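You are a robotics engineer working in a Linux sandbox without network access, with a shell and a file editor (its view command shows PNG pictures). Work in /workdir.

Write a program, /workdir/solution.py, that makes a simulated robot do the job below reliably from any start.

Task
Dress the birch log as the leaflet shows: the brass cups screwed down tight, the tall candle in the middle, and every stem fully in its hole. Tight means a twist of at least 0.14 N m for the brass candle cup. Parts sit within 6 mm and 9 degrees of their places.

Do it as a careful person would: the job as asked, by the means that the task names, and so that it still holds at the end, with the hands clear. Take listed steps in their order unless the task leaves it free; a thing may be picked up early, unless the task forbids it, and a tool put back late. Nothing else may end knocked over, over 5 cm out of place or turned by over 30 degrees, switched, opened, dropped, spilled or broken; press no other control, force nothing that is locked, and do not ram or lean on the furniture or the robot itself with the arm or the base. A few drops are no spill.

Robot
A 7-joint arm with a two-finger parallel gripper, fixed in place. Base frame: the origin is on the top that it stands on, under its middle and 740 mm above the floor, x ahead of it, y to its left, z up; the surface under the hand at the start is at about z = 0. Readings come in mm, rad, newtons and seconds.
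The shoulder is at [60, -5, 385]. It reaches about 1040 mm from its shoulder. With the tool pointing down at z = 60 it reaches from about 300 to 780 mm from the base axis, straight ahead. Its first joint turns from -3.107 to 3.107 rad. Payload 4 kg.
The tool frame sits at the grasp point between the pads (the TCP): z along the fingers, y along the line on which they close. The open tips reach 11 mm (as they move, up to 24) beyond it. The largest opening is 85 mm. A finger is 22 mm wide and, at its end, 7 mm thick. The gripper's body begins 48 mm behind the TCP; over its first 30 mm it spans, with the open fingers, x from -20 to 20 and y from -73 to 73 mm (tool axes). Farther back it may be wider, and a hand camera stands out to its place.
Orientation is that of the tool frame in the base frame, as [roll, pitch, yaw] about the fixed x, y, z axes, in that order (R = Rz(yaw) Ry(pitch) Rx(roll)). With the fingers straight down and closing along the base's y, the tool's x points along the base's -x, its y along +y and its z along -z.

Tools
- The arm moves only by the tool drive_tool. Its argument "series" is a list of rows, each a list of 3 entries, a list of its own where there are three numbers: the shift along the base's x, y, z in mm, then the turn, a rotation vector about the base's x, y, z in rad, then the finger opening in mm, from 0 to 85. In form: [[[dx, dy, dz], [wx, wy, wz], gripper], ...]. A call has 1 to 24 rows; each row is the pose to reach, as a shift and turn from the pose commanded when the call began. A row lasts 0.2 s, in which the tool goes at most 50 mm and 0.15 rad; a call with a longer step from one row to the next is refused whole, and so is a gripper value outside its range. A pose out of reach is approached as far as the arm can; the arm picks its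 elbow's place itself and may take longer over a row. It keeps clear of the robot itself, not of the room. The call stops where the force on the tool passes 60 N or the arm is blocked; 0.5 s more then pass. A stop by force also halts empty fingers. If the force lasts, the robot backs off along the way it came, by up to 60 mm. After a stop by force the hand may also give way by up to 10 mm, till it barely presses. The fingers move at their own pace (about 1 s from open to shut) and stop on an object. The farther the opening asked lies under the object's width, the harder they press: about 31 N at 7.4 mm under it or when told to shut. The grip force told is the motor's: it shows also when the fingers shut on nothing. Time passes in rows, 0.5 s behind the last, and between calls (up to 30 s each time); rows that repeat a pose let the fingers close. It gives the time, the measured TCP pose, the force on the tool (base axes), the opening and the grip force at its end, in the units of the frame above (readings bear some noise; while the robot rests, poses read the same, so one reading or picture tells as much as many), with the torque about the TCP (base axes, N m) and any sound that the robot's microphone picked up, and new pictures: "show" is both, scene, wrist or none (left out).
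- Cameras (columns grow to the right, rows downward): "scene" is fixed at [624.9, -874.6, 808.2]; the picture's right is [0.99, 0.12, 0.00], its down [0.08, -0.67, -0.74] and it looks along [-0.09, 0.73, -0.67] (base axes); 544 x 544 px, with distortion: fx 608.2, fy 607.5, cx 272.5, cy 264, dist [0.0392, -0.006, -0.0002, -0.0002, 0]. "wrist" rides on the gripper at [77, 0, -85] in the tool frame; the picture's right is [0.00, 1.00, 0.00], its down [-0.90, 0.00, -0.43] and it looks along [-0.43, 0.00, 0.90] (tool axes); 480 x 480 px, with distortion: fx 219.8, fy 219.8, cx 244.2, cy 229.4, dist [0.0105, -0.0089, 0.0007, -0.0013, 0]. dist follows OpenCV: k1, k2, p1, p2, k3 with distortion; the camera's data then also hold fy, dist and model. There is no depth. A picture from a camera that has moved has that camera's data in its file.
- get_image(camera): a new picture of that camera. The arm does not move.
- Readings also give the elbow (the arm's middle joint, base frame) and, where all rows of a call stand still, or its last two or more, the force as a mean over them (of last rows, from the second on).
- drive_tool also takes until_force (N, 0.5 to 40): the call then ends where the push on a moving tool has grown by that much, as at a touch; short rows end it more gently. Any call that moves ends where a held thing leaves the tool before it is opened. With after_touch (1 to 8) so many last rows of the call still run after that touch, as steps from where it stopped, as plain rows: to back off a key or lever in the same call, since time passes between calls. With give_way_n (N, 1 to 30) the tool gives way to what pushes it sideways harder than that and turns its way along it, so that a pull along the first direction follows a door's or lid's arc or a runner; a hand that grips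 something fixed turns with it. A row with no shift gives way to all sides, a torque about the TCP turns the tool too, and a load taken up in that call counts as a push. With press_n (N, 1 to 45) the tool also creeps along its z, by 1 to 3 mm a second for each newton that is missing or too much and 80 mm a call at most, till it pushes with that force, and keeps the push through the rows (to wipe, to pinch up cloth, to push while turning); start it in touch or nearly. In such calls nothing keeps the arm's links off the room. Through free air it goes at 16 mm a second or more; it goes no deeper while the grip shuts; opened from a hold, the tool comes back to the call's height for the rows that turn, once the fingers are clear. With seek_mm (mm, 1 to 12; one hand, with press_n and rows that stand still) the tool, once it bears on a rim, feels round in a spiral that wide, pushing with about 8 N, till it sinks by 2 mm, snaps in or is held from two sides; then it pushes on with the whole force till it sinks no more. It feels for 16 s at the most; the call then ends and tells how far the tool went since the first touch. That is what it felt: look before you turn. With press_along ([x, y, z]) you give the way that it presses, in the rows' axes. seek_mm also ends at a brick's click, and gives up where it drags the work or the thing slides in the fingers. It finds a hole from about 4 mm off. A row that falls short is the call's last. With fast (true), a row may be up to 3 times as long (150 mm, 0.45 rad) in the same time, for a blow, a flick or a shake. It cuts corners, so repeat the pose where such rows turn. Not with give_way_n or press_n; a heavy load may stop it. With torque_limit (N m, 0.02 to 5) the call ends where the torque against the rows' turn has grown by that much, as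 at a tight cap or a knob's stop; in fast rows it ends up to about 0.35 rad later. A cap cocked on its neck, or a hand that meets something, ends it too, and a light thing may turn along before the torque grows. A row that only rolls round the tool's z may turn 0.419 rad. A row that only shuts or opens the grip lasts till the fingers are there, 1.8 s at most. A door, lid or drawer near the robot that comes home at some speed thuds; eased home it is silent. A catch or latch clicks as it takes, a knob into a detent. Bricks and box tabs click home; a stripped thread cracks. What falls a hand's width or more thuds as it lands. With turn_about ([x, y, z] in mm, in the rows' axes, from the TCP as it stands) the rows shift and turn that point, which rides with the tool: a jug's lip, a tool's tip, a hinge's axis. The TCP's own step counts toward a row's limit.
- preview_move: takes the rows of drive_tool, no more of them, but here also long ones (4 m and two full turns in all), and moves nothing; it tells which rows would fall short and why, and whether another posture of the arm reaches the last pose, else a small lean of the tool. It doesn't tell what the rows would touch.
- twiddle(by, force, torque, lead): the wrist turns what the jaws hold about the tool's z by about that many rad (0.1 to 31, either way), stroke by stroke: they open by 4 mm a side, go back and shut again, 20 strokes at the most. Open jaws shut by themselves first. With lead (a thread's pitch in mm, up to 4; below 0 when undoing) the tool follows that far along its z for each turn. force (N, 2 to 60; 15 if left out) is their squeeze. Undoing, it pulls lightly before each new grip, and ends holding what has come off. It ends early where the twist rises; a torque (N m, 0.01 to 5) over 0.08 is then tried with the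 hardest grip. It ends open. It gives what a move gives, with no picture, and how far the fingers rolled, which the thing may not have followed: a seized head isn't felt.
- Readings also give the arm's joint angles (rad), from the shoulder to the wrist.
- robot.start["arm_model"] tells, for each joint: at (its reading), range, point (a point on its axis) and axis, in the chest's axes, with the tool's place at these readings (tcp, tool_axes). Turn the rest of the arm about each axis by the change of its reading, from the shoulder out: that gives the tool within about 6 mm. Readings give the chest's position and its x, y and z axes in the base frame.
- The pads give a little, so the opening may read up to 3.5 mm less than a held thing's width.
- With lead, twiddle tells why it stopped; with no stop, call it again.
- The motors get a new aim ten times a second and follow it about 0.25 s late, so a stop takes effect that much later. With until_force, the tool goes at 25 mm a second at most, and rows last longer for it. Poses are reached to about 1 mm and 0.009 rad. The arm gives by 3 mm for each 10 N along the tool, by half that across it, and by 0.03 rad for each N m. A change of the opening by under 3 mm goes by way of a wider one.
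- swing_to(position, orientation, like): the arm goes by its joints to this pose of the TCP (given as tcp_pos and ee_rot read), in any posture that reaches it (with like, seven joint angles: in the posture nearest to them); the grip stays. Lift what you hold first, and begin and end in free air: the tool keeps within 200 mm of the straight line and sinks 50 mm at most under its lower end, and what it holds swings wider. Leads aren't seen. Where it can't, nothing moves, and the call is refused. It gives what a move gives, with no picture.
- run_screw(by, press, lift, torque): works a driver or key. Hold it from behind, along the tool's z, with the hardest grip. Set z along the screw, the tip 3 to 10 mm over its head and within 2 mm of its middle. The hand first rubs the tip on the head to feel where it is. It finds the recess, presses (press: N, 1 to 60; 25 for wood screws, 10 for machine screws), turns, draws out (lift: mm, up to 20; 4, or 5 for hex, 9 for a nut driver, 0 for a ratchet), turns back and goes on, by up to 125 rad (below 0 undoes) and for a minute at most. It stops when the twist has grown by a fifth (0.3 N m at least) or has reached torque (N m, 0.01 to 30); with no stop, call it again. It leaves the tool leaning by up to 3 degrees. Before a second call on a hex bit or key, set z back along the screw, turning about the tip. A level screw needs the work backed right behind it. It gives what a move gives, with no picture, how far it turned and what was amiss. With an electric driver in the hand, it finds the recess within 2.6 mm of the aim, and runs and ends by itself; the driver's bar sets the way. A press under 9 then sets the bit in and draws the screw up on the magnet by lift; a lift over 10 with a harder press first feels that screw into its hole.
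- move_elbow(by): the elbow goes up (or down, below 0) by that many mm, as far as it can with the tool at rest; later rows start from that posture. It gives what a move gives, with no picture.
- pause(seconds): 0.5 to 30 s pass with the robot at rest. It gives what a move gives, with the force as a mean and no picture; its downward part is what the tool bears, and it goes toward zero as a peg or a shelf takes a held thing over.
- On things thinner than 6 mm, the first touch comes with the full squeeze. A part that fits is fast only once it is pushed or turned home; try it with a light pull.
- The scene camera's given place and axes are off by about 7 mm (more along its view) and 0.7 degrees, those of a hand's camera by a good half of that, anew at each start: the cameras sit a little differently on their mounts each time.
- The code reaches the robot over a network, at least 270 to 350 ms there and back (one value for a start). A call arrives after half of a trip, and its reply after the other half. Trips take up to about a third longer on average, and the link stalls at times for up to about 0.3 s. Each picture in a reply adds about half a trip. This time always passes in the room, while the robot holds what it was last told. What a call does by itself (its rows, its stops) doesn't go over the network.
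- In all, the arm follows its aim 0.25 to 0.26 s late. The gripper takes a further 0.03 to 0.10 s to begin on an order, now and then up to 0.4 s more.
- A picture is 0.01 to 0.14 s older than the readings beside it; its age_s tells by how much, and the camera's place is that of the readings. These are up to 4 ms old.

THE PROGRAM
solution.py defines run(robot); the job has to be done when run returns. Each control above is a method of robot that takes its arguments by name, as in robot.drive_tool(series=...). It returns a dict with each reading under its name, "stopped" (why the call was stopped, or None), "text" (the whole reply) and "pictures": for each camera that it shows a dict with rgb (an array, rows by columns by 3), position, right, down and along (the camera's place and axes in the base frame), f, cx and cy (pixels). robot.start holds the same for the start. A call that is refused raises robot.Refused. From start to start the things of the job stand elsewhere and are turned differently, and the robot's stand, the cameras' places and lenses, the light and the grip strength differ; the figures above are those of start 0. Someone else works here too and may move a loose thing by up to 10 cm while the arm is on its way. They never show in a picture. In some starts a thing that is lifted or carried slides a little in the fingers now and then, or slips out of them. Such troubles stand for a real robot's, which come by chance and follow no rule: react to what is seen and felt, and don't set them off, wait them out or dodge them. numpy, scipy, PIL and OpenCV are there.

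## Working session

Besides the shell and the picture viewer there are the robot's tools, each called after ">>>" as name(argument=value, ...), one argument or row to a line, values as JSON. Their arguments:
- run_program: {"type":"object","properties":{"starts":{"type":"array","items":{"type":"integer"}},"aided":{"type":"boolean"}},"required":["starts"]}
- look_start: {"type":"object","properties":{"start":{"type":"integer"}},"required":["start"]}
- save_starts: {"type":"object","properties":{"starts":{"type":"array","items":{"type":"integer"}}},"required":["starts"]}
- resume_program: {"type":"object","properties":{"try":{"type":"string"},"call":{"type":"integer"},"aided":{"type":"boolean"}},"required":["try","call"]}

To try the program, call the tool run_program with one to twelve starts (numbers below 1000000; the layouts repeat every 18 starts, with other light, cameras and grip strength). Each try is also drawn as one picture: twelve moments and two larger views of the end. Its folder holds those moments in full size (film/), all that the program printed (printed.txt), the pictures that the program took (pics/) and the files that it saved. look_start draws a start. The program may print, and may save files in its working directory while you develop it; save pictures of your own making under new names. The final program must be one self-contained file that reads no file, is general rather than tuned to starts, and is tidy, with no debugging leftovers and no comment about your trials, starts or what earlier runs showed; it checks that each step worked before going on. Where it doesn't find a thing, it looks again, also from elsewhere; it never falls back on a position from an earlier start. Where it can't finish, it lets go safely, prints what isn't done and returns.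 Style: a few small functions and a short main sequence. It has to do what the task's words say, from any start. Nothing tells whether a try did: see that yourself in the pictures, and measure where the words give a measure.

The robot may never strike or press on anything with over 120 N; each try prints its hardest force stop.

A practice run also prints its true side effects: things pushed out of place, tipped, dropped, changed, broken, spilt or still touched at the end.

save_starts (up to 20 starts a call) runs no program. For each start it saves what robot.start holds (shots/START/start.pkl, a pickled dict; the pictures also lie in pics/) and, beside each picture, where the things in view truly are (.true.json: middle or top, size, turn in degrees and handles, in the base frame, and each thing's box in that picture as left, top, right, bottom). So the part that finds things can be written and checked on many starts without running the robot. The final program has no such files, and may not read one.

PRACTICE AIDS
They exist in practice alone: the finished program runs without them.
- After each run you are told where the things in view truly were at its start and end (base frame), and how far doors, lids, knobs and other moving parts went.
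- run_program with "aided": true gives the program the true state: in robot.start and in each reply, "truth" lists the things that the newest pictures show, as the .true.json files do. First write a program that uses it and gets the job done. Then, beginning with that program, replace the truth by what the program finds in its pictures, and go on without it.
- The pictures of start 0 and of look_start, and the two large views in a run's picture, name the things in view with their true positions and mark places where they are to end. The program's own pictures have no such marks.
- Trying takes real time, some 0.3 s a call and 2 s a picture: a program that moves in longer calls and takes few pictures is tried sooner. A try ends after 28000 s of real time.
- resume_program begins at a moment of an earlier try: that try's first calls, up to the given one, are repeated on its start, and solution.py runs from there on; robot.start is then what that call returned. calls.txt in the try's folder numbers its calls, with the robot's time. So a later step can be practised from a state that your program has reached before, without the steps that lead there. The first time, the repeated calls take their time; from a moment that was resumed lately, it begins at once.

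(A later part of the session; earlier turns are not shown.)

```bash
cd /workdir && cat src/p1_vision.py
```

```text
# ---------------------------------------------------------------- pictures

def ramp(x, low, high):
    return np.clip((x - low) / (high - low), 0, 1)


TABLE_COLOUR = np.array([84, 102, 117])


def white_balance(views):
    """The gains that give the table, which is the bluest thing in sight, its colour in plain light."""
    patches = np.array([cv2.resize(view.picture['rgb'][:360], (60, 45), interpolation=cv2.INTER_AREA) for view in views])
    patches = patches[patches[..., 1] > 30] + 0.5
    blue = np.log(patches[:, 2] / patches[:, 0])
    return TABLE_COLOUR / np.median(patches[blue > np.percentile(blue, 90) - 0.08], 0)


def colour_maps(rgb, gains):
    """How much each pixel looks like each material, from 0 to 1."""
    rgb = np.minimum(rgb * gains, 255 * gains.min()).astype(np.float32)
    grey = rgb.mean(2)
    ground = cv2.morphologyEx(grey, cv2.MORPH_CLOSE, np.ones((25, 25)))
    rgb = cv2.GaussianBlur(rgb, (0, 0), 0.6)
    r, b = (np.log((rgb[..., k] + 6) / (rgb[..., 1] + 6)) for k in (0, 2))
    light = rgb.max(2)
    red = ramp(r, 0.3, 0.62) * ramp(r + b, -0.5, 0.1)
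    brass = ramp(-b - r, 0.1, 0.3) * ramp(-b, 0.35, 0.55) * ramp(r, 0.0, 0.1)
    plain = ramp(-r, -0.8, -0.45) * (1 - brass)
    return {'red': red, 'brass': brass, 'dark': (1 - grey / (ground + 1)) * (ground > 80),
            'green': ramp(-r - b, 0.18, 0.45) * ramp(-r, -0.04, 0.08) * ramp(-b, 0.0, 0.14),
            'brown': ramp(r - b, -0.1, 0.3) * ramp(r, -0.05, 0.14) * ramp(-light, -185, -135) * plain,
            'wood': ramp(r - b, 0.1, 0.22) * ramp(light, 110, 140) * ramp(r, -0.05, 0) * plain,
            'white': ramp(light, 80, 115) * ramp(r - b, -0.16, -0.04) * ramp(b - r, -0.26, -0.16),
            'table': ramp(b - r, 0.1, 0.2) * ramp(b, 0.02, 0.07) * ramp(light, 35, 50)}


def tool_pose(reading):
    return np.array(reading['tcp_pos']), Rotation.from_euler('xyz', reading['ee_rot']).as_matrix()


class View:
    """A picture from the hand camera. mount is the camera's shift and turn from its given place."""

    def __init__(self, reading, mount, gains):
        self.reading, self.picture = reading, reading['pictures']['wrist']
        self.maps = colour_maps(self.picture['rgb'], gains)
        position, rot = tool_pose(reading)
        self.given = np.array(self.picture['position']), Rotation.from_matrix(
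            [self.picture[k] for k in ('right', 'down', 'along')]).as_matrix()
        self.place, self.axes = self.pose(mount)
        hand = np.zeros(self.picture['rgb'].shape[:2], np.uint8)
        for block in finger_blocks(reading['finger_gap'])[:-2]:
            corners = self.project(position + block @ rot.T, flat=True).clip(-2000, 2000)
            cv2.fillConvexPoly(hand, cv2.convexHull(corners.astype(np.int32)), 1)
        hand[400:] = 1
        margin = 5 if mount.any() else 41
        self.maps['clear'] = 1 - cv2.dilate(hand, np.ones((margin, margin))).astype(np.float32)

    def pose(self, mount):
        place, axes = self.given
        return place + mount[:3] @ axes, Rotation.from_rotvec(-mount[3:]).as_matrix() @ axes

    def project(self, points, mount=None, flat=False):
        """Pixels of base-frame points; those out of sight land outside the picture."""
        place, axes = (self.place, self.axes) if mount is None else self.pose(mount)
        lens, q = self.picture, (points - place) @ axes.T
        depth = np.maximum(q[..., 2], 1e-3)
        x, y = q[..., 0] / depth, q[..., 1] / depth
        if not flat:
            k1, k2, p1, p2, k3 = lens['dist']
            rr = np.minimum(x * x + y * y, 3)
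            radial = 1 + rr * (k1 + rr * (k2 + rr * k3))
            x, y = (x * radial + 2 * p1 * x * y + p2 * (rr + 2 * x * x),
                    y * radial + p1 * (rr + 2 * y * y) + 2 * p2 * x * y)
        pixels = np.stack([lens['f'] * x + lens['cx'], lens['fy'] * y + lens['cy']], -1)
        return pixels if flat else np.where(q[..., 2:] > 30, pixels, -99.0)

    def sample(self, name, pixels):
        grid = np.ascontiguousarray(pixels.clip(-99, 999), np.float32).reshape(len(pixels), -1, 2)
        return cv2.remap(self.maps[name], grid, None, cv2.INTER_LINEAR).reshape(pixels.shape[:-1])

    def contrast(self, colour, points, outward, step, inner=np.inf, play=0):
        """How sharply the colour ends along each outline, and how many of its points are in sight.

        The probes lie step mm apart and at most inner mm inside. The edge may be play steps off.
        """
        pixels = self.project(points)
        offsets = np.maximum(step * np.arange(-3 - play, 4 + play), -inner)[:, None]
        probes = pixels[:, :, None] + (self.project(points + outward) - pixels)[:, :, None] * offsets
        seen = self.sample('clear', probes[:, :, [0, -1]]).prod(2)
        values = (self.sample(colour, probes) * seen[..., None]).sum(1)
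        edges = [values[:, k:k + 7] @ [0.25, 0.35, 0.4, 0, -0.4, -0.35, -0.25] for k in range(2 * play + 1)]
        return np.max(edges, 0), seen.sum(1)


def search(score, spread, rounds=18, count=160):
    """The offset with the highest score, by sampling ever closer round the best ones."""
    mean, cover = np.zeros(len(spread)), np.diag(np.square(spread))
    for _ in range(rounds):
        trials = RANDOM.multivariate_normal(mean, cover, count)
        best = trials[np.argsort(-score(trials))[:count // 8]]
        cover = 0.3 * cover + 0.7 * (best - mean).T @ (best - mean) / len(best)
        mean = best.mean(0)
    return mean


# ---------------------------------------------------------------- fitting parts

def outline_groups(shape, sunk=False):
    """Outline points as groups of (colour, discs, angles): each is the discs' farthest point that way."""
    def shaft(radius, first, last):
        stations = np.repeat(np.linspace(first, last, 7), 2)
        return np.stack([stations, np.full(14, radius)], -1)[:, None], np.radians([90, -90] * 7)

    def cap(discs, degrees):
        return np.array(discs, float)[None], np.radians(degrees)

    body = shape.profile
    if shape.stem:
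        return [(shape.colour, *cap(body, np.linspace(-150, 150, 21))),
                (shape.stem, *shaft(STEM_RADIUS, 7, min(body[0][0] - 8, 40))),
                (shape.stem, *cap([(1.3, 0.8), (5, STEM_RADIUS)], [125, 150, 170, 190, 210, 235]))][:1 if sunk else 3]
    if body[1][0] - body[0][0] > 30:
        return [(shape.colour, *shaft(body[0][1], 25, body[1][0] - 5)),
                (shape.colour, *cap(body[1:], np.linspace(-70, 70, 8))),
                (shape.colour, *cap(body[:1], np.linspace(110, 250, 8)))][:2 if sunk else 3]
    return [(shape.colour, *cap(body, np.arange(0, 360, 12)))]


def outline(discs, angles, tips, axes, eye):
    """Points on the outline of a stack of discs as seen from eye, and the outward direction there."""
    stations, radii = np.broadcast_to(discs, (len(angles), *discs.shape[1:])).transpose(2, 0, 1)
    tips, axes, rows = tips[:, None], axes[:, None], np.arange(len(angles))
    sight = unit(tips + stations.mean(1)[:, None] * axes - eye)
    across = unit(np.cross(axes, sight))
    outward = np.cos(angles)[:, None] * np.cross(sight, across) + np.sin(angles)[:, None] * across
    for _ in range(2):
        along = dot(outward, axes)
        radial = outward - along * axes
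        widest = np.argmax(stations * along + radii * norm(radial)[..., None], -1)
        points = tips + stations[rows, widest, None] * axes + radii[rows, widest, None] * unit(radial)
        sight = unit(points - eye)
        outward = unit(outward - dot(outward, sight) * sight)
    return points, outward


def evidence(kind, tips, axes, view, step, sunk=False):
    """Outline contrast of many poses of a part in one view, and the number of points in sight."""
    return np.sum([view.contrast(colour, *outline(discs, angles, tips, axes, view.place), step,
                                 discs[..., 1].max(), int(discs.shape[1] > 2))
                   for colour, discs, angles in outline_groups(SHAPES[kind], sunk)], 0)


def likeness(part, views):
    """How well the pictures that show it best agree with this pose of a part, from 0 to 1."""
    results = [evidence(part.kind, part.tip[None], part.axis[None], view, 1.6, part.sunk) for view in views]
    return float(np.mean(sorted(total[0] / max(count[0], 18) for total, count in results)[-2:]))


def fit(part, views, slack, tilt, axes, cost, steps):
    """The pose near that of part which suits the pictures best.

    slack and tilt tell how far off it may be along and about the axes; cost(tips, axes, offsets)
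    is the price of unlikely poses.
    """
    spread = np.r_[np.broadcast_to(slack, 3), np.broadcast_to(tilt, 3)] + 1e-6
    weights = [200 / max(norm(part.middle - view.place), 150) for view in views]

    def poses(offsets):
        axis = unit(part.axis + np.cross(offsets[:, 3:] @ axes.T, part.axis))
        return part.middle + offsets[:, :3] @ axes.T - part.shape.middle * axis, axis

    def score(offsets, step):
        tips, axis = poses(offsets)
        return (sum(w * evidence(part.kind, tips, axis, view, step, part.sunk)[0] for w, view in zip(weights, views))
                - cost(tips, axis, offsets / spread))

    best = np.zeros(6)
    for stage, step in enumerate(steps):
        best = best + search(lambda trials: score(best + trials, step), spread / 3 ** stage, 12)
    return Part(part.kind, *(v[0] for v in poses(best[None])), part.sunk)


def unrest(kind, tips, axes, room):
    """How far lying parts in these poses would float above, or sink into, what they lie on."""
    stations, radii = SHAPES[kind].bulk.T
    points = tips[:, None] + stations[:, None] * axes[:, None]
    rims = points - radii[:, None] * unit(Z - axes[:, 2:] * axes)[:, None]
    gap = np.minimum(room.fixed_distance(rims), room.fixed_distance(points) - 0.5 * radii).min(1)
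    propped = 0 if SHAPES[kind].stem else 100 * abs(axes[:, 2] - np.cos(np.radians(SHAPES[kind].rest)))
    return np.minimum(abs(gap), 15) + np.maximum(-gap, 0) + np.maximum(-room.fixed_distance(tips), 0) + propped


def fit_resting(part, views, room, slack, steps=(2.0, 0.9)):
    """Fit a loose part: it lies on something, or stands upright on its foot or in its hole."""
    if part.axis[2] < 0.93:
        return fit(part, views, slack, slack / 40, np.eye(3),
                   lambda tips, axes, _: 0.7 * unrest(part.kind, tips, axes, room), steps)
    standing = Part(part.kind, np.r_[part.middle[:2], room.foot_height(part)], Z, True)
    return fit(standing, views, (slack, slack, 0), 0.02 * bool(part.shape.stem), np.eye(3),
               lambda tips, axes, offsets: np.square(offsets[:, 3:]).sum(1), steps)


def recognise(kind, centre, views, room):
    """The likeness and the best pose of a part of this kind whose body is about at centre."""
    shape, results = SHAPES[kind], []
    station = shape.middle if shape.stem else shape.profile[-1][0] / 2

    def consider(guess, bonus):
        part = fit_resting(guess, views, room, 5, (1.8,))
        odd = unrest(kind, part.tip[None], part.axis[None], room)[0] if guess.axis[2] < 0.93 else 0
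        results.append((likeness(part, views) + bonus - 0.015 * odd, part))
        return part.tip + station * part.axis

    if not shape.stem or room.over_holder(centre):
        consider(Part(kind, centre - station * Z, Z), 0.04)
    if kind == 'cup':
        consider(Part(kind, centre * [1, 1, 0] + 34 * Z, -Z), -0.1)
    for jitter in (2, 0.5):
        axes = unit(RANDOM.normal(0, 1, (1500, 3)) * [1, 1, 0.3])
        tips = centre - station * axes + RANDOM.normal(0, jitter, axes.shape) * [1, 1, 3]
        scores = sum(evidence(kind, tips, axes, view, 2.2)[0] for view in views)
        best = np.argmax(scores - 0.5 * unrest(kind, tips, axes, room) - 99 * (axes[:, 2] > 0.9))
        centre = consider(Part(kind, tips[best], axes[best]), 0)
    return max(results, key=lambda result: result[0])


# ---------------------------------------------------------------- fitting the log

LOG_PLAY = (1.5, 1.5, 0.006)


def log_marks(log, room, view, held):
    """The top's long edges and the rims of the empty holes, as far as no part hides them.

    Each group is a colour, a weight, points and outward directions in the log's frame, and a half width.
    """
    edges = np.array([(x, side * FLAT_HALF, LOG_TOP) for side in (-1, 1) for x in np.linspace(-160, 160, 25)])
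    mouths = np.array([hole.tip for hole in HOLES if hole not in room.done]).reshape(-1, 3)
    normals = unit((mouths - LOG_AXIS * Z) * (1 - X))
    mouths, normals = np.repeat(mouths, 8, 0), np.repeat(normals, 8, 0)
    angles = np.arange(len(mouths))[:, None] * np.pi / 4
    spokes = np.cos(angles) * X + np.sin(angles) * np.cross(normals, X)
    eye = local(log, view.place)
    parts = [*map(home_of, room.done), *(part.seen_from(log * [1, 1, 0], turn(Z, log[2])) for part in held)]
    for colour, weight, points, outward, facing, half in (('wood', 0.4, edges, np.sign(edges * Y), Z, FLAT_HALF),
                                                          ('dark', 2.5, mouths + 3.7 * spokes, spokes, normals, 3.7)):
        shown = in_sight(parts, eye, points) & (dot(unit(eye - points), facing)[:, 0] > 0.25)
        if shown.any():
            yield colour, weight, points[shown], outward[shown], half


def fit_log(log, room, views, slack, held=()):
    """The log's pose near this one, from its edges, holes and cups; their contrast, and the most it could be."""
    marks = [(view, *group) for view in views for group in log_marks(log, room, view, held)]
    cups = [home_of(seat).tip[None] for seat in room.done if seat.kind == 'cup']
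    spread = turn(Z, log[2]) * slack

    def contrast(offsets, step):
        poses = log + offsets @ spread.T
        return sum([weight * np.array(view.contrast(colour, placed(poses, points), placed(poses * Z, outward), step, half))
                    for view, colour, weight, points, outward, half in marks]
                   + [evidence('cup', placed(poses, tip)[:, 0], np.tile(Z, (len(poses), 1)), view, step)
                      for view in views for tip in cups], np.zeros((2, len(poses))))

    best = np.zeros(3)
    for stage, step in enumerate((2.5, 0.9)):
        best = best + search(lambda trials: contrast(best + trials, step)[0] - np.square(best + trials).sum(1),
                             np.full(3, 1.5 / 3 ** stage), 8)
    return log + spread @ best, *contrast(best[None], 1.2)[:, 0]


def dark_spots(view):
    """Pixels of the middles of dark ovals on a light ground."""
    dark = view.maps['dark']
    labels, _ = ndimage.label(dark > 0.38)
    spots = [(-999, -999)]
    for number, box in enumerate(ndimage.find_objects(labels), 1):
        rows, columns = np.nonzero(labels[box] == number)
        weights = np.minimum(dark[box][rows, columns], 0.6) - 0.3
        if 3 < len(rows) < 500 and dark[box].max() > 0.5:
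            oval = 4 * np.pi * np.sqrt(np.linalg.det(np.cov(columns, rows, bias=True) + np.eye(2) / 12))
            if len(rows) > 0.9 * oval:
                spots.append(np.average([columns + box[1].start, rows + box[0].start], 1, weights))
    return np.array(spots)


def fit_log_holes(log, mount, views, tolerances):
    """The bare log's pose and the camera's mount from the log's holes, and how often a hole was seen."""
    mouths, spots = np.array([hole.tip for hole in HOLES]), [dark_spots(view) for view in views]
    start, scale = np.r_[log, mount], np.r_[4, 4, 0.01, np.repeat([6, 0.012], 3)]
    offset, matches = np.zeros(9), []

    def misses(offset):
        values = start + offset * scale
        points = placed(values[:3], mouths)
        return np.concatenate([view.project(points[k], values[3:]) - spot for view, k, spot in matches] + [0.3 * offset])

    for tolerance in tolerances:
        values, matches = start + offset * scale, []
        for view, found in zip(views, spots):
            for k, point in enumerate(placed(values[:3], mouths)):
                gaps = norm(found - view.project(point, values[3:]))
                if gaps.min() * norm(point - view.place) / view.picture['f'] < tolerance:
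                    matches.append((view, k, found[gaps.argmin()]))
        offset = least_squares(misses, offset, loss='soft_l1', f_scale=0.4).x
    values = start + offset * scale
    return values[:3], values[3:], len(matches)


# ---------------------------------------------------------------- reading the whole table

CELL = 5
GROUND = np.stack([*np.meshgrid(*[np.arange(-1100, 1100, CELL)] * 2, indexing='ij'), np.zeros((440, 440))], -1)


def overhead(views, height, colours):
    """For each colour, what the views show on a level plane: colours by views by cells."""
    pixels = [view.project(GROUND + height * Z) for view in views]
    seen = np.array([view.sample('clear', p) for view, p in zip(views, pixels)])
    layers = [np.array([view.sample(colour, p) for view, p in zip(views, pixels)]) * seen for colour in colours]
    return [layer.sum(0) / (seen.sum(0) + 0.3) for layer in layers], [layer.max(0) for layer in layers]


def match(pattern, degrees):
    """Pose of the best match of rectangles (layer, weight, half length, y from, y to) on the ground."""
    window = GROUND[170:271, 170:271]

    def best_at(angle):
        x, y, _ = np.moveaxis(local(Z * angle, window), -1, 0)
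        response = sum(cv2.filter2D(layer.astype(np.float32), -1, weight * ramp(half - abs(x), -2.5, 2.5)
                                    * ramp(np.minimum(y - low, high - y), -2.5, 2.5))
                       for layer, weight, half, low, high in pattern)
        cell = np.unravel_index(response.argmax(), response.shape)
        return response[cell], *GROUND[cell][:2], angle

    rough = max(map(best_at, np.radians(degrees)))
    return np.array(max(map(best_at, rough[3] + np.radians(np.arange(-4, 5))))[1:])


def find_log(views):
    (wood, white), _ = overhead(views, LOG_TOP, ('wood', 'white'))
    return match([(wood, 2, LOG_HALF, -FLAT_HALF, FLAT_HALF), (wood, -1, LOG_HALF + 25, -46, 46),
                  (white * (wood < 0.5), 0.3, LOG_HALF, -44, 44)], np.arange(0, 180, 8))


def search_log(room, views, held=(), like=None):
    """As fit_log, but wherever the log lies. With like, it is known to be turned about as that pose."""
    rough = find_log(views)
    half_turns = (0, 1) if like is None else [np.round((like[2] - rough[2]) / np.pi)]
    fits = [fit_log(rough + np.pi * half_turn * Z, room, views, (9, 4, 0.025), held) for half_turn in half_turns]
    return fit_log(max(fits, key=lambda result: result[1])[0], room, views, LOG_PLAY, held)


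def find_holder(views):
    (wood,), _ = overhead(views, HOLDER_TOP, ('wood',))
    inner, outer = HOLDER_HALF, HOLDER_HALF + 20
    return match([(wood, 2, inner, -inner, inner), (wood, -1, outer, -outer, outer)], np.arange(0, 90, 8))


def find_table(bare):
    """The table's pose and half sizes, from the cells where it is bare. Its y points at the wall."""
    labels, _ = ndimage.label(ndimage.binary_opening(bare, iterations=2))
    cells, bins = GROUND[labels == np.bincount(labels[labels > 0]).argmax()], np.arange(-1600, 1600, CELL)

    def profile(yaw, axis):
        return ndimage.gaussian_filter1d(1.0 * np.histogram(local(Z * yaw, cells)[:, axis], bins)[0], 2)

    yaw = max(np.radians(np.arange(0, 180, 0.5)), key=lambda yaw: np.square(np.diff(profile(yaw, 1))).sum())
    yaw += np.pi * (local(Z * yaw, cells)[:, 1].mean() < 0)
    ends = np.array([bins[:-1][counts > 0.3 * counts.max()][[0, -1]] for counts in (profile(yaw, 0), profile(yaw, 1))])
    return turn(Z, yaw) @ np.r_[ends.mean(1), yaw], np.diff(ends)[:, 0] / 2


def find_leaflet(views, bare, room):
    """The middle of the leaflet's lower edge. It stands before the wall and faces its own -y."""
    (white,), _ = overhead(views, 0, ('white',))
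    back = (room.table_margin(GROUND) > 0) * (local(room.table, GROUND)[..., 1] > 0)
    return match([(bare, 1, LEAFLET_HALF + 30, -30, 120), (bare, -2, LEAFLET_HALF, 0, 120),
                  (white * back * ~bare, 1.5, LEAFLET_HALF, 0, 120), (~back, -2, LEAFLET_HALF, 0, 120)],
                 np.degrees(room.table[2]) + np.arange(-16, 17, 8))


def colour_peaks(views, room, colour):
    """The places in free space where the views agree on a blob of this colour, the clearest first."""
    heights = np.array([12, 24, 38, 54, 70, 86])
    stack = np.array([overhead(views, height, [colour])[0][0] for height in heights])
    blobs = ndimage.gaussian_filter(stack, (0, 1.5, 1.5)) - 0.8 * ndimage.gaussian_filter(stack, (0, 6, 6))
    level, i, j = np.nonzero((blobs > 0.06) & (room.table_margin(GROUND) > -10))
    centres = (GROUND[i, j] + np.outer(heights[level], Z))[np.argsort(-blobs[level, i, j])]
    centres = centres[(room.fixed_distance(centres) > 9) & (nearest(room.mounted(), centres) > 10)]
    peaks = []
    while len(centres) and len(peaks) < 12:
        peaks.append(centres[0])
        centres = centres[norm((centres - centres[0]) * [1, 1, 0.4]) > 30]
    return peaks


def find_parts(views, room, colour, wanted):
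    """The loose parts of one colour, as far as they show. wanted has a kind for each of them."""
    guesses, parts, wanted = [], [], list(wanted)
    for centre in colour_peaks(views, room, colour)[:len(wanted) + 4]:
        near = [view for view in views if view.sample('clear', view.project(centre[None, None]))[0, 0] > 0.5]
        near = sorted(near, key=lambda view: norm(view.place - centre))[:4]
        guesses += [(*recognise(kind, centre, near, room), near) for kind in sorted(set(wanted)) if near]
    for score, part, near in sorted(guesses, key=lambda guess: -guess[0]):
        alone = nearest(parts + room.mounted(), part.middle[None])[0] > 6
        if score > 0.36 and part.kind in wanted and alone:
            wanted.remove(part.kind)
            parts.append(fit_resting(part, near, room, 2, (1.2,)))
    return parts


def read_table(views, room, wanted):
    """Enter the big things and the loose parts into room."""
    if room.leaflet is None:
        bare = overhead(views, 0, ('table',))[1][0] > 0.6
        room.table, room.table_half = find_table(bare)
        room.leaflet = find_leaflet(views, bare, room)
    room.holder, room.loose = find_holder(views), []
    for colour in ('red', 'brass', 'green', 'brown', 'white'):
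        kinds = [kind for kind in wanted if SHAPES[kind].colour == colour]
        room.loose += find_parts(views, room, colour, kinds) if kinds else []
        row = np.array([part.tip[:2] for part in room.loose if 'candle' in part.kind and part.axis[2] > 0.9])
        if len(row) == 3:
            along = np.linalg.svd(row - row.mean(0))[2][0]
            room.rack = np.r_[row.mean(0), np.arctan2(along[1], along[0])]
```

```bash
cd /workdir && cat src/p2_planner.py
```

```text
# ---------------------------------------------------------------- the arm's postures

SHOULDER, UPPER_ARM, FOREARM, HAND = np.array([60, 0, 384.8]), 420.8, 314.4, 309.5
JOINT_AXES = np.array([Z, Y, -Z, Y, -Z, Y, -Z])
JOINT_LIMITS = np.array([3.05, 2.2, 3.05, 2.57, 3.05, 2.04, 3.05])
SWIVELS = np.radians(np.repeat(np.arange(-60, 61, 10), 2))


def forward(joints):
    """Elbow, wrist, TCP and tool rotation for rows of joint angles."""
    rot, points = np.eye(3), [SHOULDER]
    for k, length in enumerate([0, UPPER_ARM, 0, FOREARM, 0, HAND, 0]):
        rot = rot @ turn(JOINT_AXES[k], joints[..., k])
        points += [points[-1] + length * rot[..., 2]] if length else []
    return *points[1:], rot @ turn(Z, np.pi)


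def postures(position, rot):
    """Joint angles for a tool pose, one row for each elbow swivel and wrist bend, and their ease."""
    wrist = position - HAND * rot[:, 2] - SHOULDER
    span, towards = min(norm(wrist), UPPER_ARM + FOREARM - 0.01), unit(wrist)
    bend = np.arccos(np.clip((span ** 2 - UPPER_ARM ** 2 - FOREARM ** 2) / (2 * UPPER_ARM * FOREARM), -1, 1))
    rise = np.arctan2(FOREARM * np.sin(bend), UPPER_ARM + FOREARM * np.cos(bend))
    aside = np.stack([np.cos(SWIVELS), np.sin(SWIVELS)], -1) @ frame(towards, Z).T[:2]
    elbow = np.cos(rise) * towards + np.sin(rise) * aside
    ahead, flip = np.sign(elbow[:, :2] @ wrist[:2]), np.resize([1, -1], len(SWIVELS))
    q1, q2 = np.arctan2(ahead * elbow[:, 1], ahead * elbow[:, 0]), ahead * np.arccos(elbow[:, 2])
    upper = turn(Z, q1) @ turn(Y, q2)
    forearm = np.einsum('nij,ni->nj', upper, wrist - UPPER_ARM * elbow)
    q3 = -np.arctan2(forearm[:, 1], forearm[:, 0])
    rest = (upper @ turn(-Z, q3) @ turn(Y, bend)).transpose(0, 2, 1) @ rot @ turn(Z, np.pi)
    joints = np.stack([q1, q2, q3, np.full_like(q1, bend), -np.arctan2(flip * rest[:, 1, 2], flip * rest[:, 0, 2]),
                       flip * np.arccos(rest[:, 2, 2].clip(-1, 1)),
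                       -np.arctan2(flip * rest[:, 2, 1], -flip * rest[:, 2, 0])], -1)
    ease = np.minimum((JOINT_LIMITS - abs(joints)).min(1), np.minimum(0.1 + abs(joints[:, 5]), bend - 0.2))
    ease -= abs(joints[:, 4]) > np.where(flip > 0, 2.2, 0.95)
    return joints, np.minimum(ease, 0.4) - 0.1 * abs(SWIVELS) - 0.02 * abs(joints[:, [2, 4, 6]]).sum(1) * (ease > 0.2)


def arm_clearance(room, joints):
    elbow, wrist, _, _ = forward(joints)
    along = np.linspace(0, 1, 5)[:, None, None]
    points = np.concatenate([elbow + along * (wrist - elbow), elbow + 0.5 * along * (SHOULDER - elbow)])
    return room.fixed_distance(points).min(0) - 48


def best_posture(room, positions, rot):
    """The easiest way to hold rot at all these positions: its ease and the joints at the last one."""
    joints, ease = map(np.array, zip(*[postures(position, rot) for position in positions]))
    ease = ease.min(0) - (abs(np.diff(joints, axis=0)).max((0, 2), initial=0) > 1.2)
    clear = np.min([arm_clearance(room, rows) for rows in joints], 0)
    ease -= 0.005 * np.maximum(45 - clear, 0) + (clear < 10)
    return ease.max(), joints[-1, ease.argmax()]


# ---------------------------------------------------------------- keeping clear

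def hand_points(gap):
    """Points on the hand in the tool frame, and the room that each of them needs."""
    blocks = finger_blocks(gap).reshape(-1, 2, 2, 2, 3)
    three = np.array([[1, 0], [0.5, 0.5], [0, 1]])
    fingers = np.unique(np.einsum('ai,cj,nibjd->nabcd', three, three, blocks).reshape(-1, 3).round(1), axis=0)
    body = ([(0, 0, z, 42) for z in range(-115, -320, -28)]
            + [(x, 0, -98, 22) for x in (45, 65, 83)] + [(-42, y, z, 20) for y in (-10, 10) for z in (-92, -110)]
            + [(x, y, -149, 20) for x in (40, 64) for y in (-32, 0, 32)])
    body = np.array(body, float)
    return np.r_[fingers, body[:, :3]], np.r_[4 * ramp(-fingers[:, 2], 15, 50), body[:, 3]]


def hand_clearance(room, positions, rots, gap, but=None, hold=None):
    """How far the hand, and what it holds, stays from everything in each of these poses."""
    points, radii = hand_points(gap)
    if hold:
        stations, sizes = np.r_[[(0, STEM_RADIUS)], hold.shape.bulk].T
        points, radii = np.r_[points, hold.tip + np.outer(stations, hold.axis)], np.r_[radii, sizes]
    points = positions[..., None, :] + points @ np.swapaxes(rots, -1, -2)
    return (room.distance(points, but, floor=-3) - radii).min(-1)


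def polar(position, rot, joints):
    """A tool pose as azimuth, radius, height, lean (3) and roll, with the roll wound as the joints are."""
    offset = position - SHOULDER
    azimuth = np.arctan2(offset[1], offset[0])
    rot = turn(Z, -azimuth) @ rot
    lean = unit(np.cross(-Z, rot[:, 2])) * np.arccos(np.clip(-rot[2, 2], -1, 1))
    rest = (turn(lean, 1) @ frame(-Z, X)).T @ rot
    wound = -joints[6] - joints[4] * np.cos(joints[5])
    roll = wound + (np.arctan2(rest[1, 0], rest[0, 0]) - wound + np.pi) % (2 * np.pi) - np.pi
    return np.r_[azimuth, norm(offset[:2]), offset[2], lean, roll]


def route(room, start, goal, gap, hold):
    """Tool poses from start to goal, as polar gives them. The path bows up and inward as far as needed."""
    count = int(max(abs(goal - start) * [(start[1] + goal[1]) / 70, 1 / 35, 1 / 35, 9, 9, 9, 8])) + 3
    along = np.linspace(0, 1, count)[:, None]
    line, bow, routes = start + along * (goal - start), np.sqrt(np.sin(np.pi * along).clip(0)), []
    for rise, pull in ((0, 0), (50, 0), (50, 0.5), (100, 0.5), (100, 1), (160, 1)):
        path = line + bow * (pull * ([0, 420, 0, 0, 0, 0, 0] - line) * [0, 1, 0, 0.5, 0.5, 0.5, 0] + [0, 0, rise, 0, 0, 0, 0])
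        around = turn(Z, path[:, 0])
        positions = SHOULDER + path[:, 1:2] * around[:, :, 0] + path[:, 2:3] * Z
        rots = around @ Rotation.from_rotvec(path[:, 3:6]).as_matrix() @ frame(-Z, X) @ turn(Z, path[:, 6])
        span = norm(positions - HAND * rots[:, :, 2] - SHOULDER)
        clear = np.minimum.reduce([hand_clearance(room, positions, rots, gap, hold=hold), span - 215, 765 - span])
        routes.append((clear.min(), positions, rots))
        if clear.min() > min(40, clear[0] - 3, clear[-1] - 3):
            return positions, rots
    return max(routes, key=lambda option: option[0])[1:]


# ---------------------------------------------------------------- choosing grips

BACK_OFF, ABOVE = 65, 130
HOPELESS = -15      # the score of a grip that is not worth trying
ROLLS = np.radians(np.arange(0, 360, 10))


@dataclass
class Reach:
    """A tool pose to work at, with the way there from above."""
    score: float
    position: np.ndarray = None
    rot: np.ndarray = None
    gap: float = 0
    hover: np.ndarray = None
    top: np.ndarray = None
    joints: np.ndarray = None


def make_hold(kind, angle, bite, skew=0):
    """A part in the tool frame. At angle 0 it points along the fingers, at 90 towards the camera."""
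    shape, angle, skew = SHAPES[kind], np.radians(angle), np.radians(skew)
    axis = -np.array([np.sin(angle) * np.cos(skew), np.sin(skew), np.cos(angle) * np.cos(skew)])
    return Part(kind, (finger_reach(shape.width) - bite) * Z - shape.middle * axis, axis)


def aligned(hold, target, rot):
    """The tool pose nearest to rot that brings the held part to target."""
    axis = rot @ hold.axis
    swing = np.cross(axis, target.axis)
    rot = turn(unit(swing), np.arctan2(norm(swing), axis @ target.axis)) @ rot
    return target.tip - rot @ hold.tip, rot


def reach(room, hold, target, gaps, but=None, entry=None):
    """The best way to have the hand where hold coincides with target.

    gaps are the openings to choose from, the widest first. The hand comes and goes along its
    fingers; with entry, it comes that way with the part.
    """
    rots = frame(target.axis, Z) @ turn(Z, ROLLS) @ frame(hold.axis, Z).T
    rots = rots[rots[:, 2, 2] < -0.35]
    if not len(rots):
        return Reach(-99)
    positions, back = target.tip - rots @ hold.tip, -rots[:, :, 2]
    comfort = 5 * (back[:, 2] - 1) - 4 * abs(rots[:, 2, 1]) * (entry is None)
    shut = hand_clearance(room, positions, rots, hold.shape.width, but)
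    best = Reach(-99)
    for k in np.argsort(-np.minimum(shut, 8) - comfort):
        if min(shut[k], 8) + comfort[k] < best.score or shut[k] < -6:
            break
        position, rot = positions[k], rots[k]
        hover = position + (BACK_OFF * back[k] if entry is None else entry)
        top = np.r_[hover[:2], max(hover[2] + 0.6 * ABOVE, 290 if entry is not None else 230)]
        way = np.r_[np.linspace(position, position + BACK_OFF * back[k], 5), np.linspace(position, hover, 3),
                    np.linspace(hover, top, 5)]
        ease, joints = best_posture(room, [position, hover, top], rot)
        for narrower, gap in enumerate(gaps if ease > 0.05 else []):
            clear = min(hand_clearance(room, way, rot, gap, but).min(), shut[k], 8)
            score = clear + 2 * min(clear - 3, 0) + comfort[k] + 12 * (ease - 0.4) - 1.2 * narrower
            if score > best.score:
                best = Reach(score, position, rot, gap, hover, top, joints)
            if clear >= 7:
                break
    return best


def reach_to_take(room, hold, part, but=None):
    width = hold.shape.width + 45 * abs(hold.axis[1]) * (hold.kind in ('pine', 'cone'))
    return reach(room, hold, part, [min(width + spare, 85) for spare in (24, 15, 9)], but or part)


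def reach_to_mount(room, hold, seat):
    home = on_log(room.log, home_of(seat))
    gaps = [hold.shape.width + spare for spare in (12, 7, 4)]
    return reach(room, hold, home, gaps, seat, (depth_of(seat) + 25) * home.axis)


def reach_to_leave(room, hold, spot, but=None):
    return reach(room, hold, spot, [min(hold.shape.width + 24 + 45 * abs(hold.axis[1]), 85)], but, 50 * Z)


def mounting_holds(room, seat):
    """The holds that suit a seat, with the merit of each."""
    angles = [0] if seat.kind == 'cup' else [30, 40, 50, 60, 70] if seat.shape.stem else [0, 20, 40, 60]
    bites = [9] if seat.kind == 'cup' else [11, 7] if seat.shape.stem else [11, 2]
    holds = [(make_hold(seat.kind, angle, bite), 0.3 * (bite - 11) - 0.06 * max(angle - 45 * bool(seat.shape.stem), 0))
             for angle in angles for bite in bites]
    return [(hold, merit + min(reach_to_mount(room, hold, seat).score - 2, 3)) for hold, merit in holds]


def direct_grip(room, part, holds, but=None):
    """The best grip on a part by which it can be mounted: its score, the hold and the reach."""
    best = max(merit for _, merit in holds)
    options = [(hold, merit - best, reach_to_take(room, hold, part, but)) for hold, merit in holds if merit > best - 12]
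    return max(((take.score + merit, hold, take) for hold, merit, take in options), key=lambda option: option[0])


def resting_spots(room, kind, tilt, but=None):
    """Poses with this tilt in which a part could be left on free table, the roomiest places first."""
    cells = GROUND[::4, ::4][room.table_margin(GROUND[::4, ::4]) > 130]
    merit = np.minimum(room.distance(cells + 25 * Z, but, floor=-999), 120) - 0.2 * abs(norm(cells) - 500)
    height = max(0, *SHAPES[kind].bulk @ [-np.cos(np.radians(tilt)), np.sin(np.radians(tilt))])
    for _ in range(5):
        centre = cells[merit.argmax()]
        merit = np.where(norm(cells - centre) < 70, -999, merit)
        for yaw in np.radians([0, 45, -45, 90, -90, 135, -135, 180] if tilt else [0]):
            axis = leaning(tilt, turn(Z, yaw) @ unit(-centre))
            yield Part(kind, (centre - 0.7 * SHAPES[kind].middle * axis) * [1, 1, 0] + height * Z, axis)


def moving_grip(room, part, holds):
    """A grip by which a part can be moved to where it is easy to take: score, hold, reach, spot."""
    skews = (0, 25, -25, 50, -50) if part.shape.stem else (0,)
    takes = []
    for skew in skews:
        for angle in np.arange(-150, 181, 15):
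            for bite in (11, 6, 2) if part.kind != 'cup' else (5, 2) if angle else (9, 5):
                hold = make_hold(part.kind, angle, bite, skew)
                take = reach_to_take(room, hold, part)
                takes.append((take.score + 0.4 * (bite - 11) - 0.1 * abs(skew) - (angle < 0), hold, take))
                if take.score > 3 or take.rot is None:
                    break
        if skew <= 0 and max(option[0] for option in takes) > 0:
            break
    takes = sorted(takes, key=lambda option: -option[0])[:10]
    best = (-99, None, None, None)
    upturned = part.kind == 'cup' and part.axis[2] < -0.7
    stands = not part.shape.stem and (part.sunk or part.kind == 'cup' and not upturned)
    tilts = [0 if stands else part.shape.rest]
    if part.shape.stem and part.axis[2] < 0:
        tilts.append(np.degrees(np.arccos(part.axis[2])))
    for spot in (spot for tilt in tilts for spot in resting_spots(room, part.kind, tilt, part)):
        later = 3 if upturned else direct_grip(room, spot, holds, part)[0]
        for score, hold, take in takes:
            if min(score, later) > best[0] + 0.5:
                total = min(score, later, reach_to_leave(room, hold, spot, part).score + 2)
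                best = max(best, (total, hold, take, spot), key=lambda option: option[0])
        if best[0] > min(takes[0][0] - 1, 2):
            break
    return best
```

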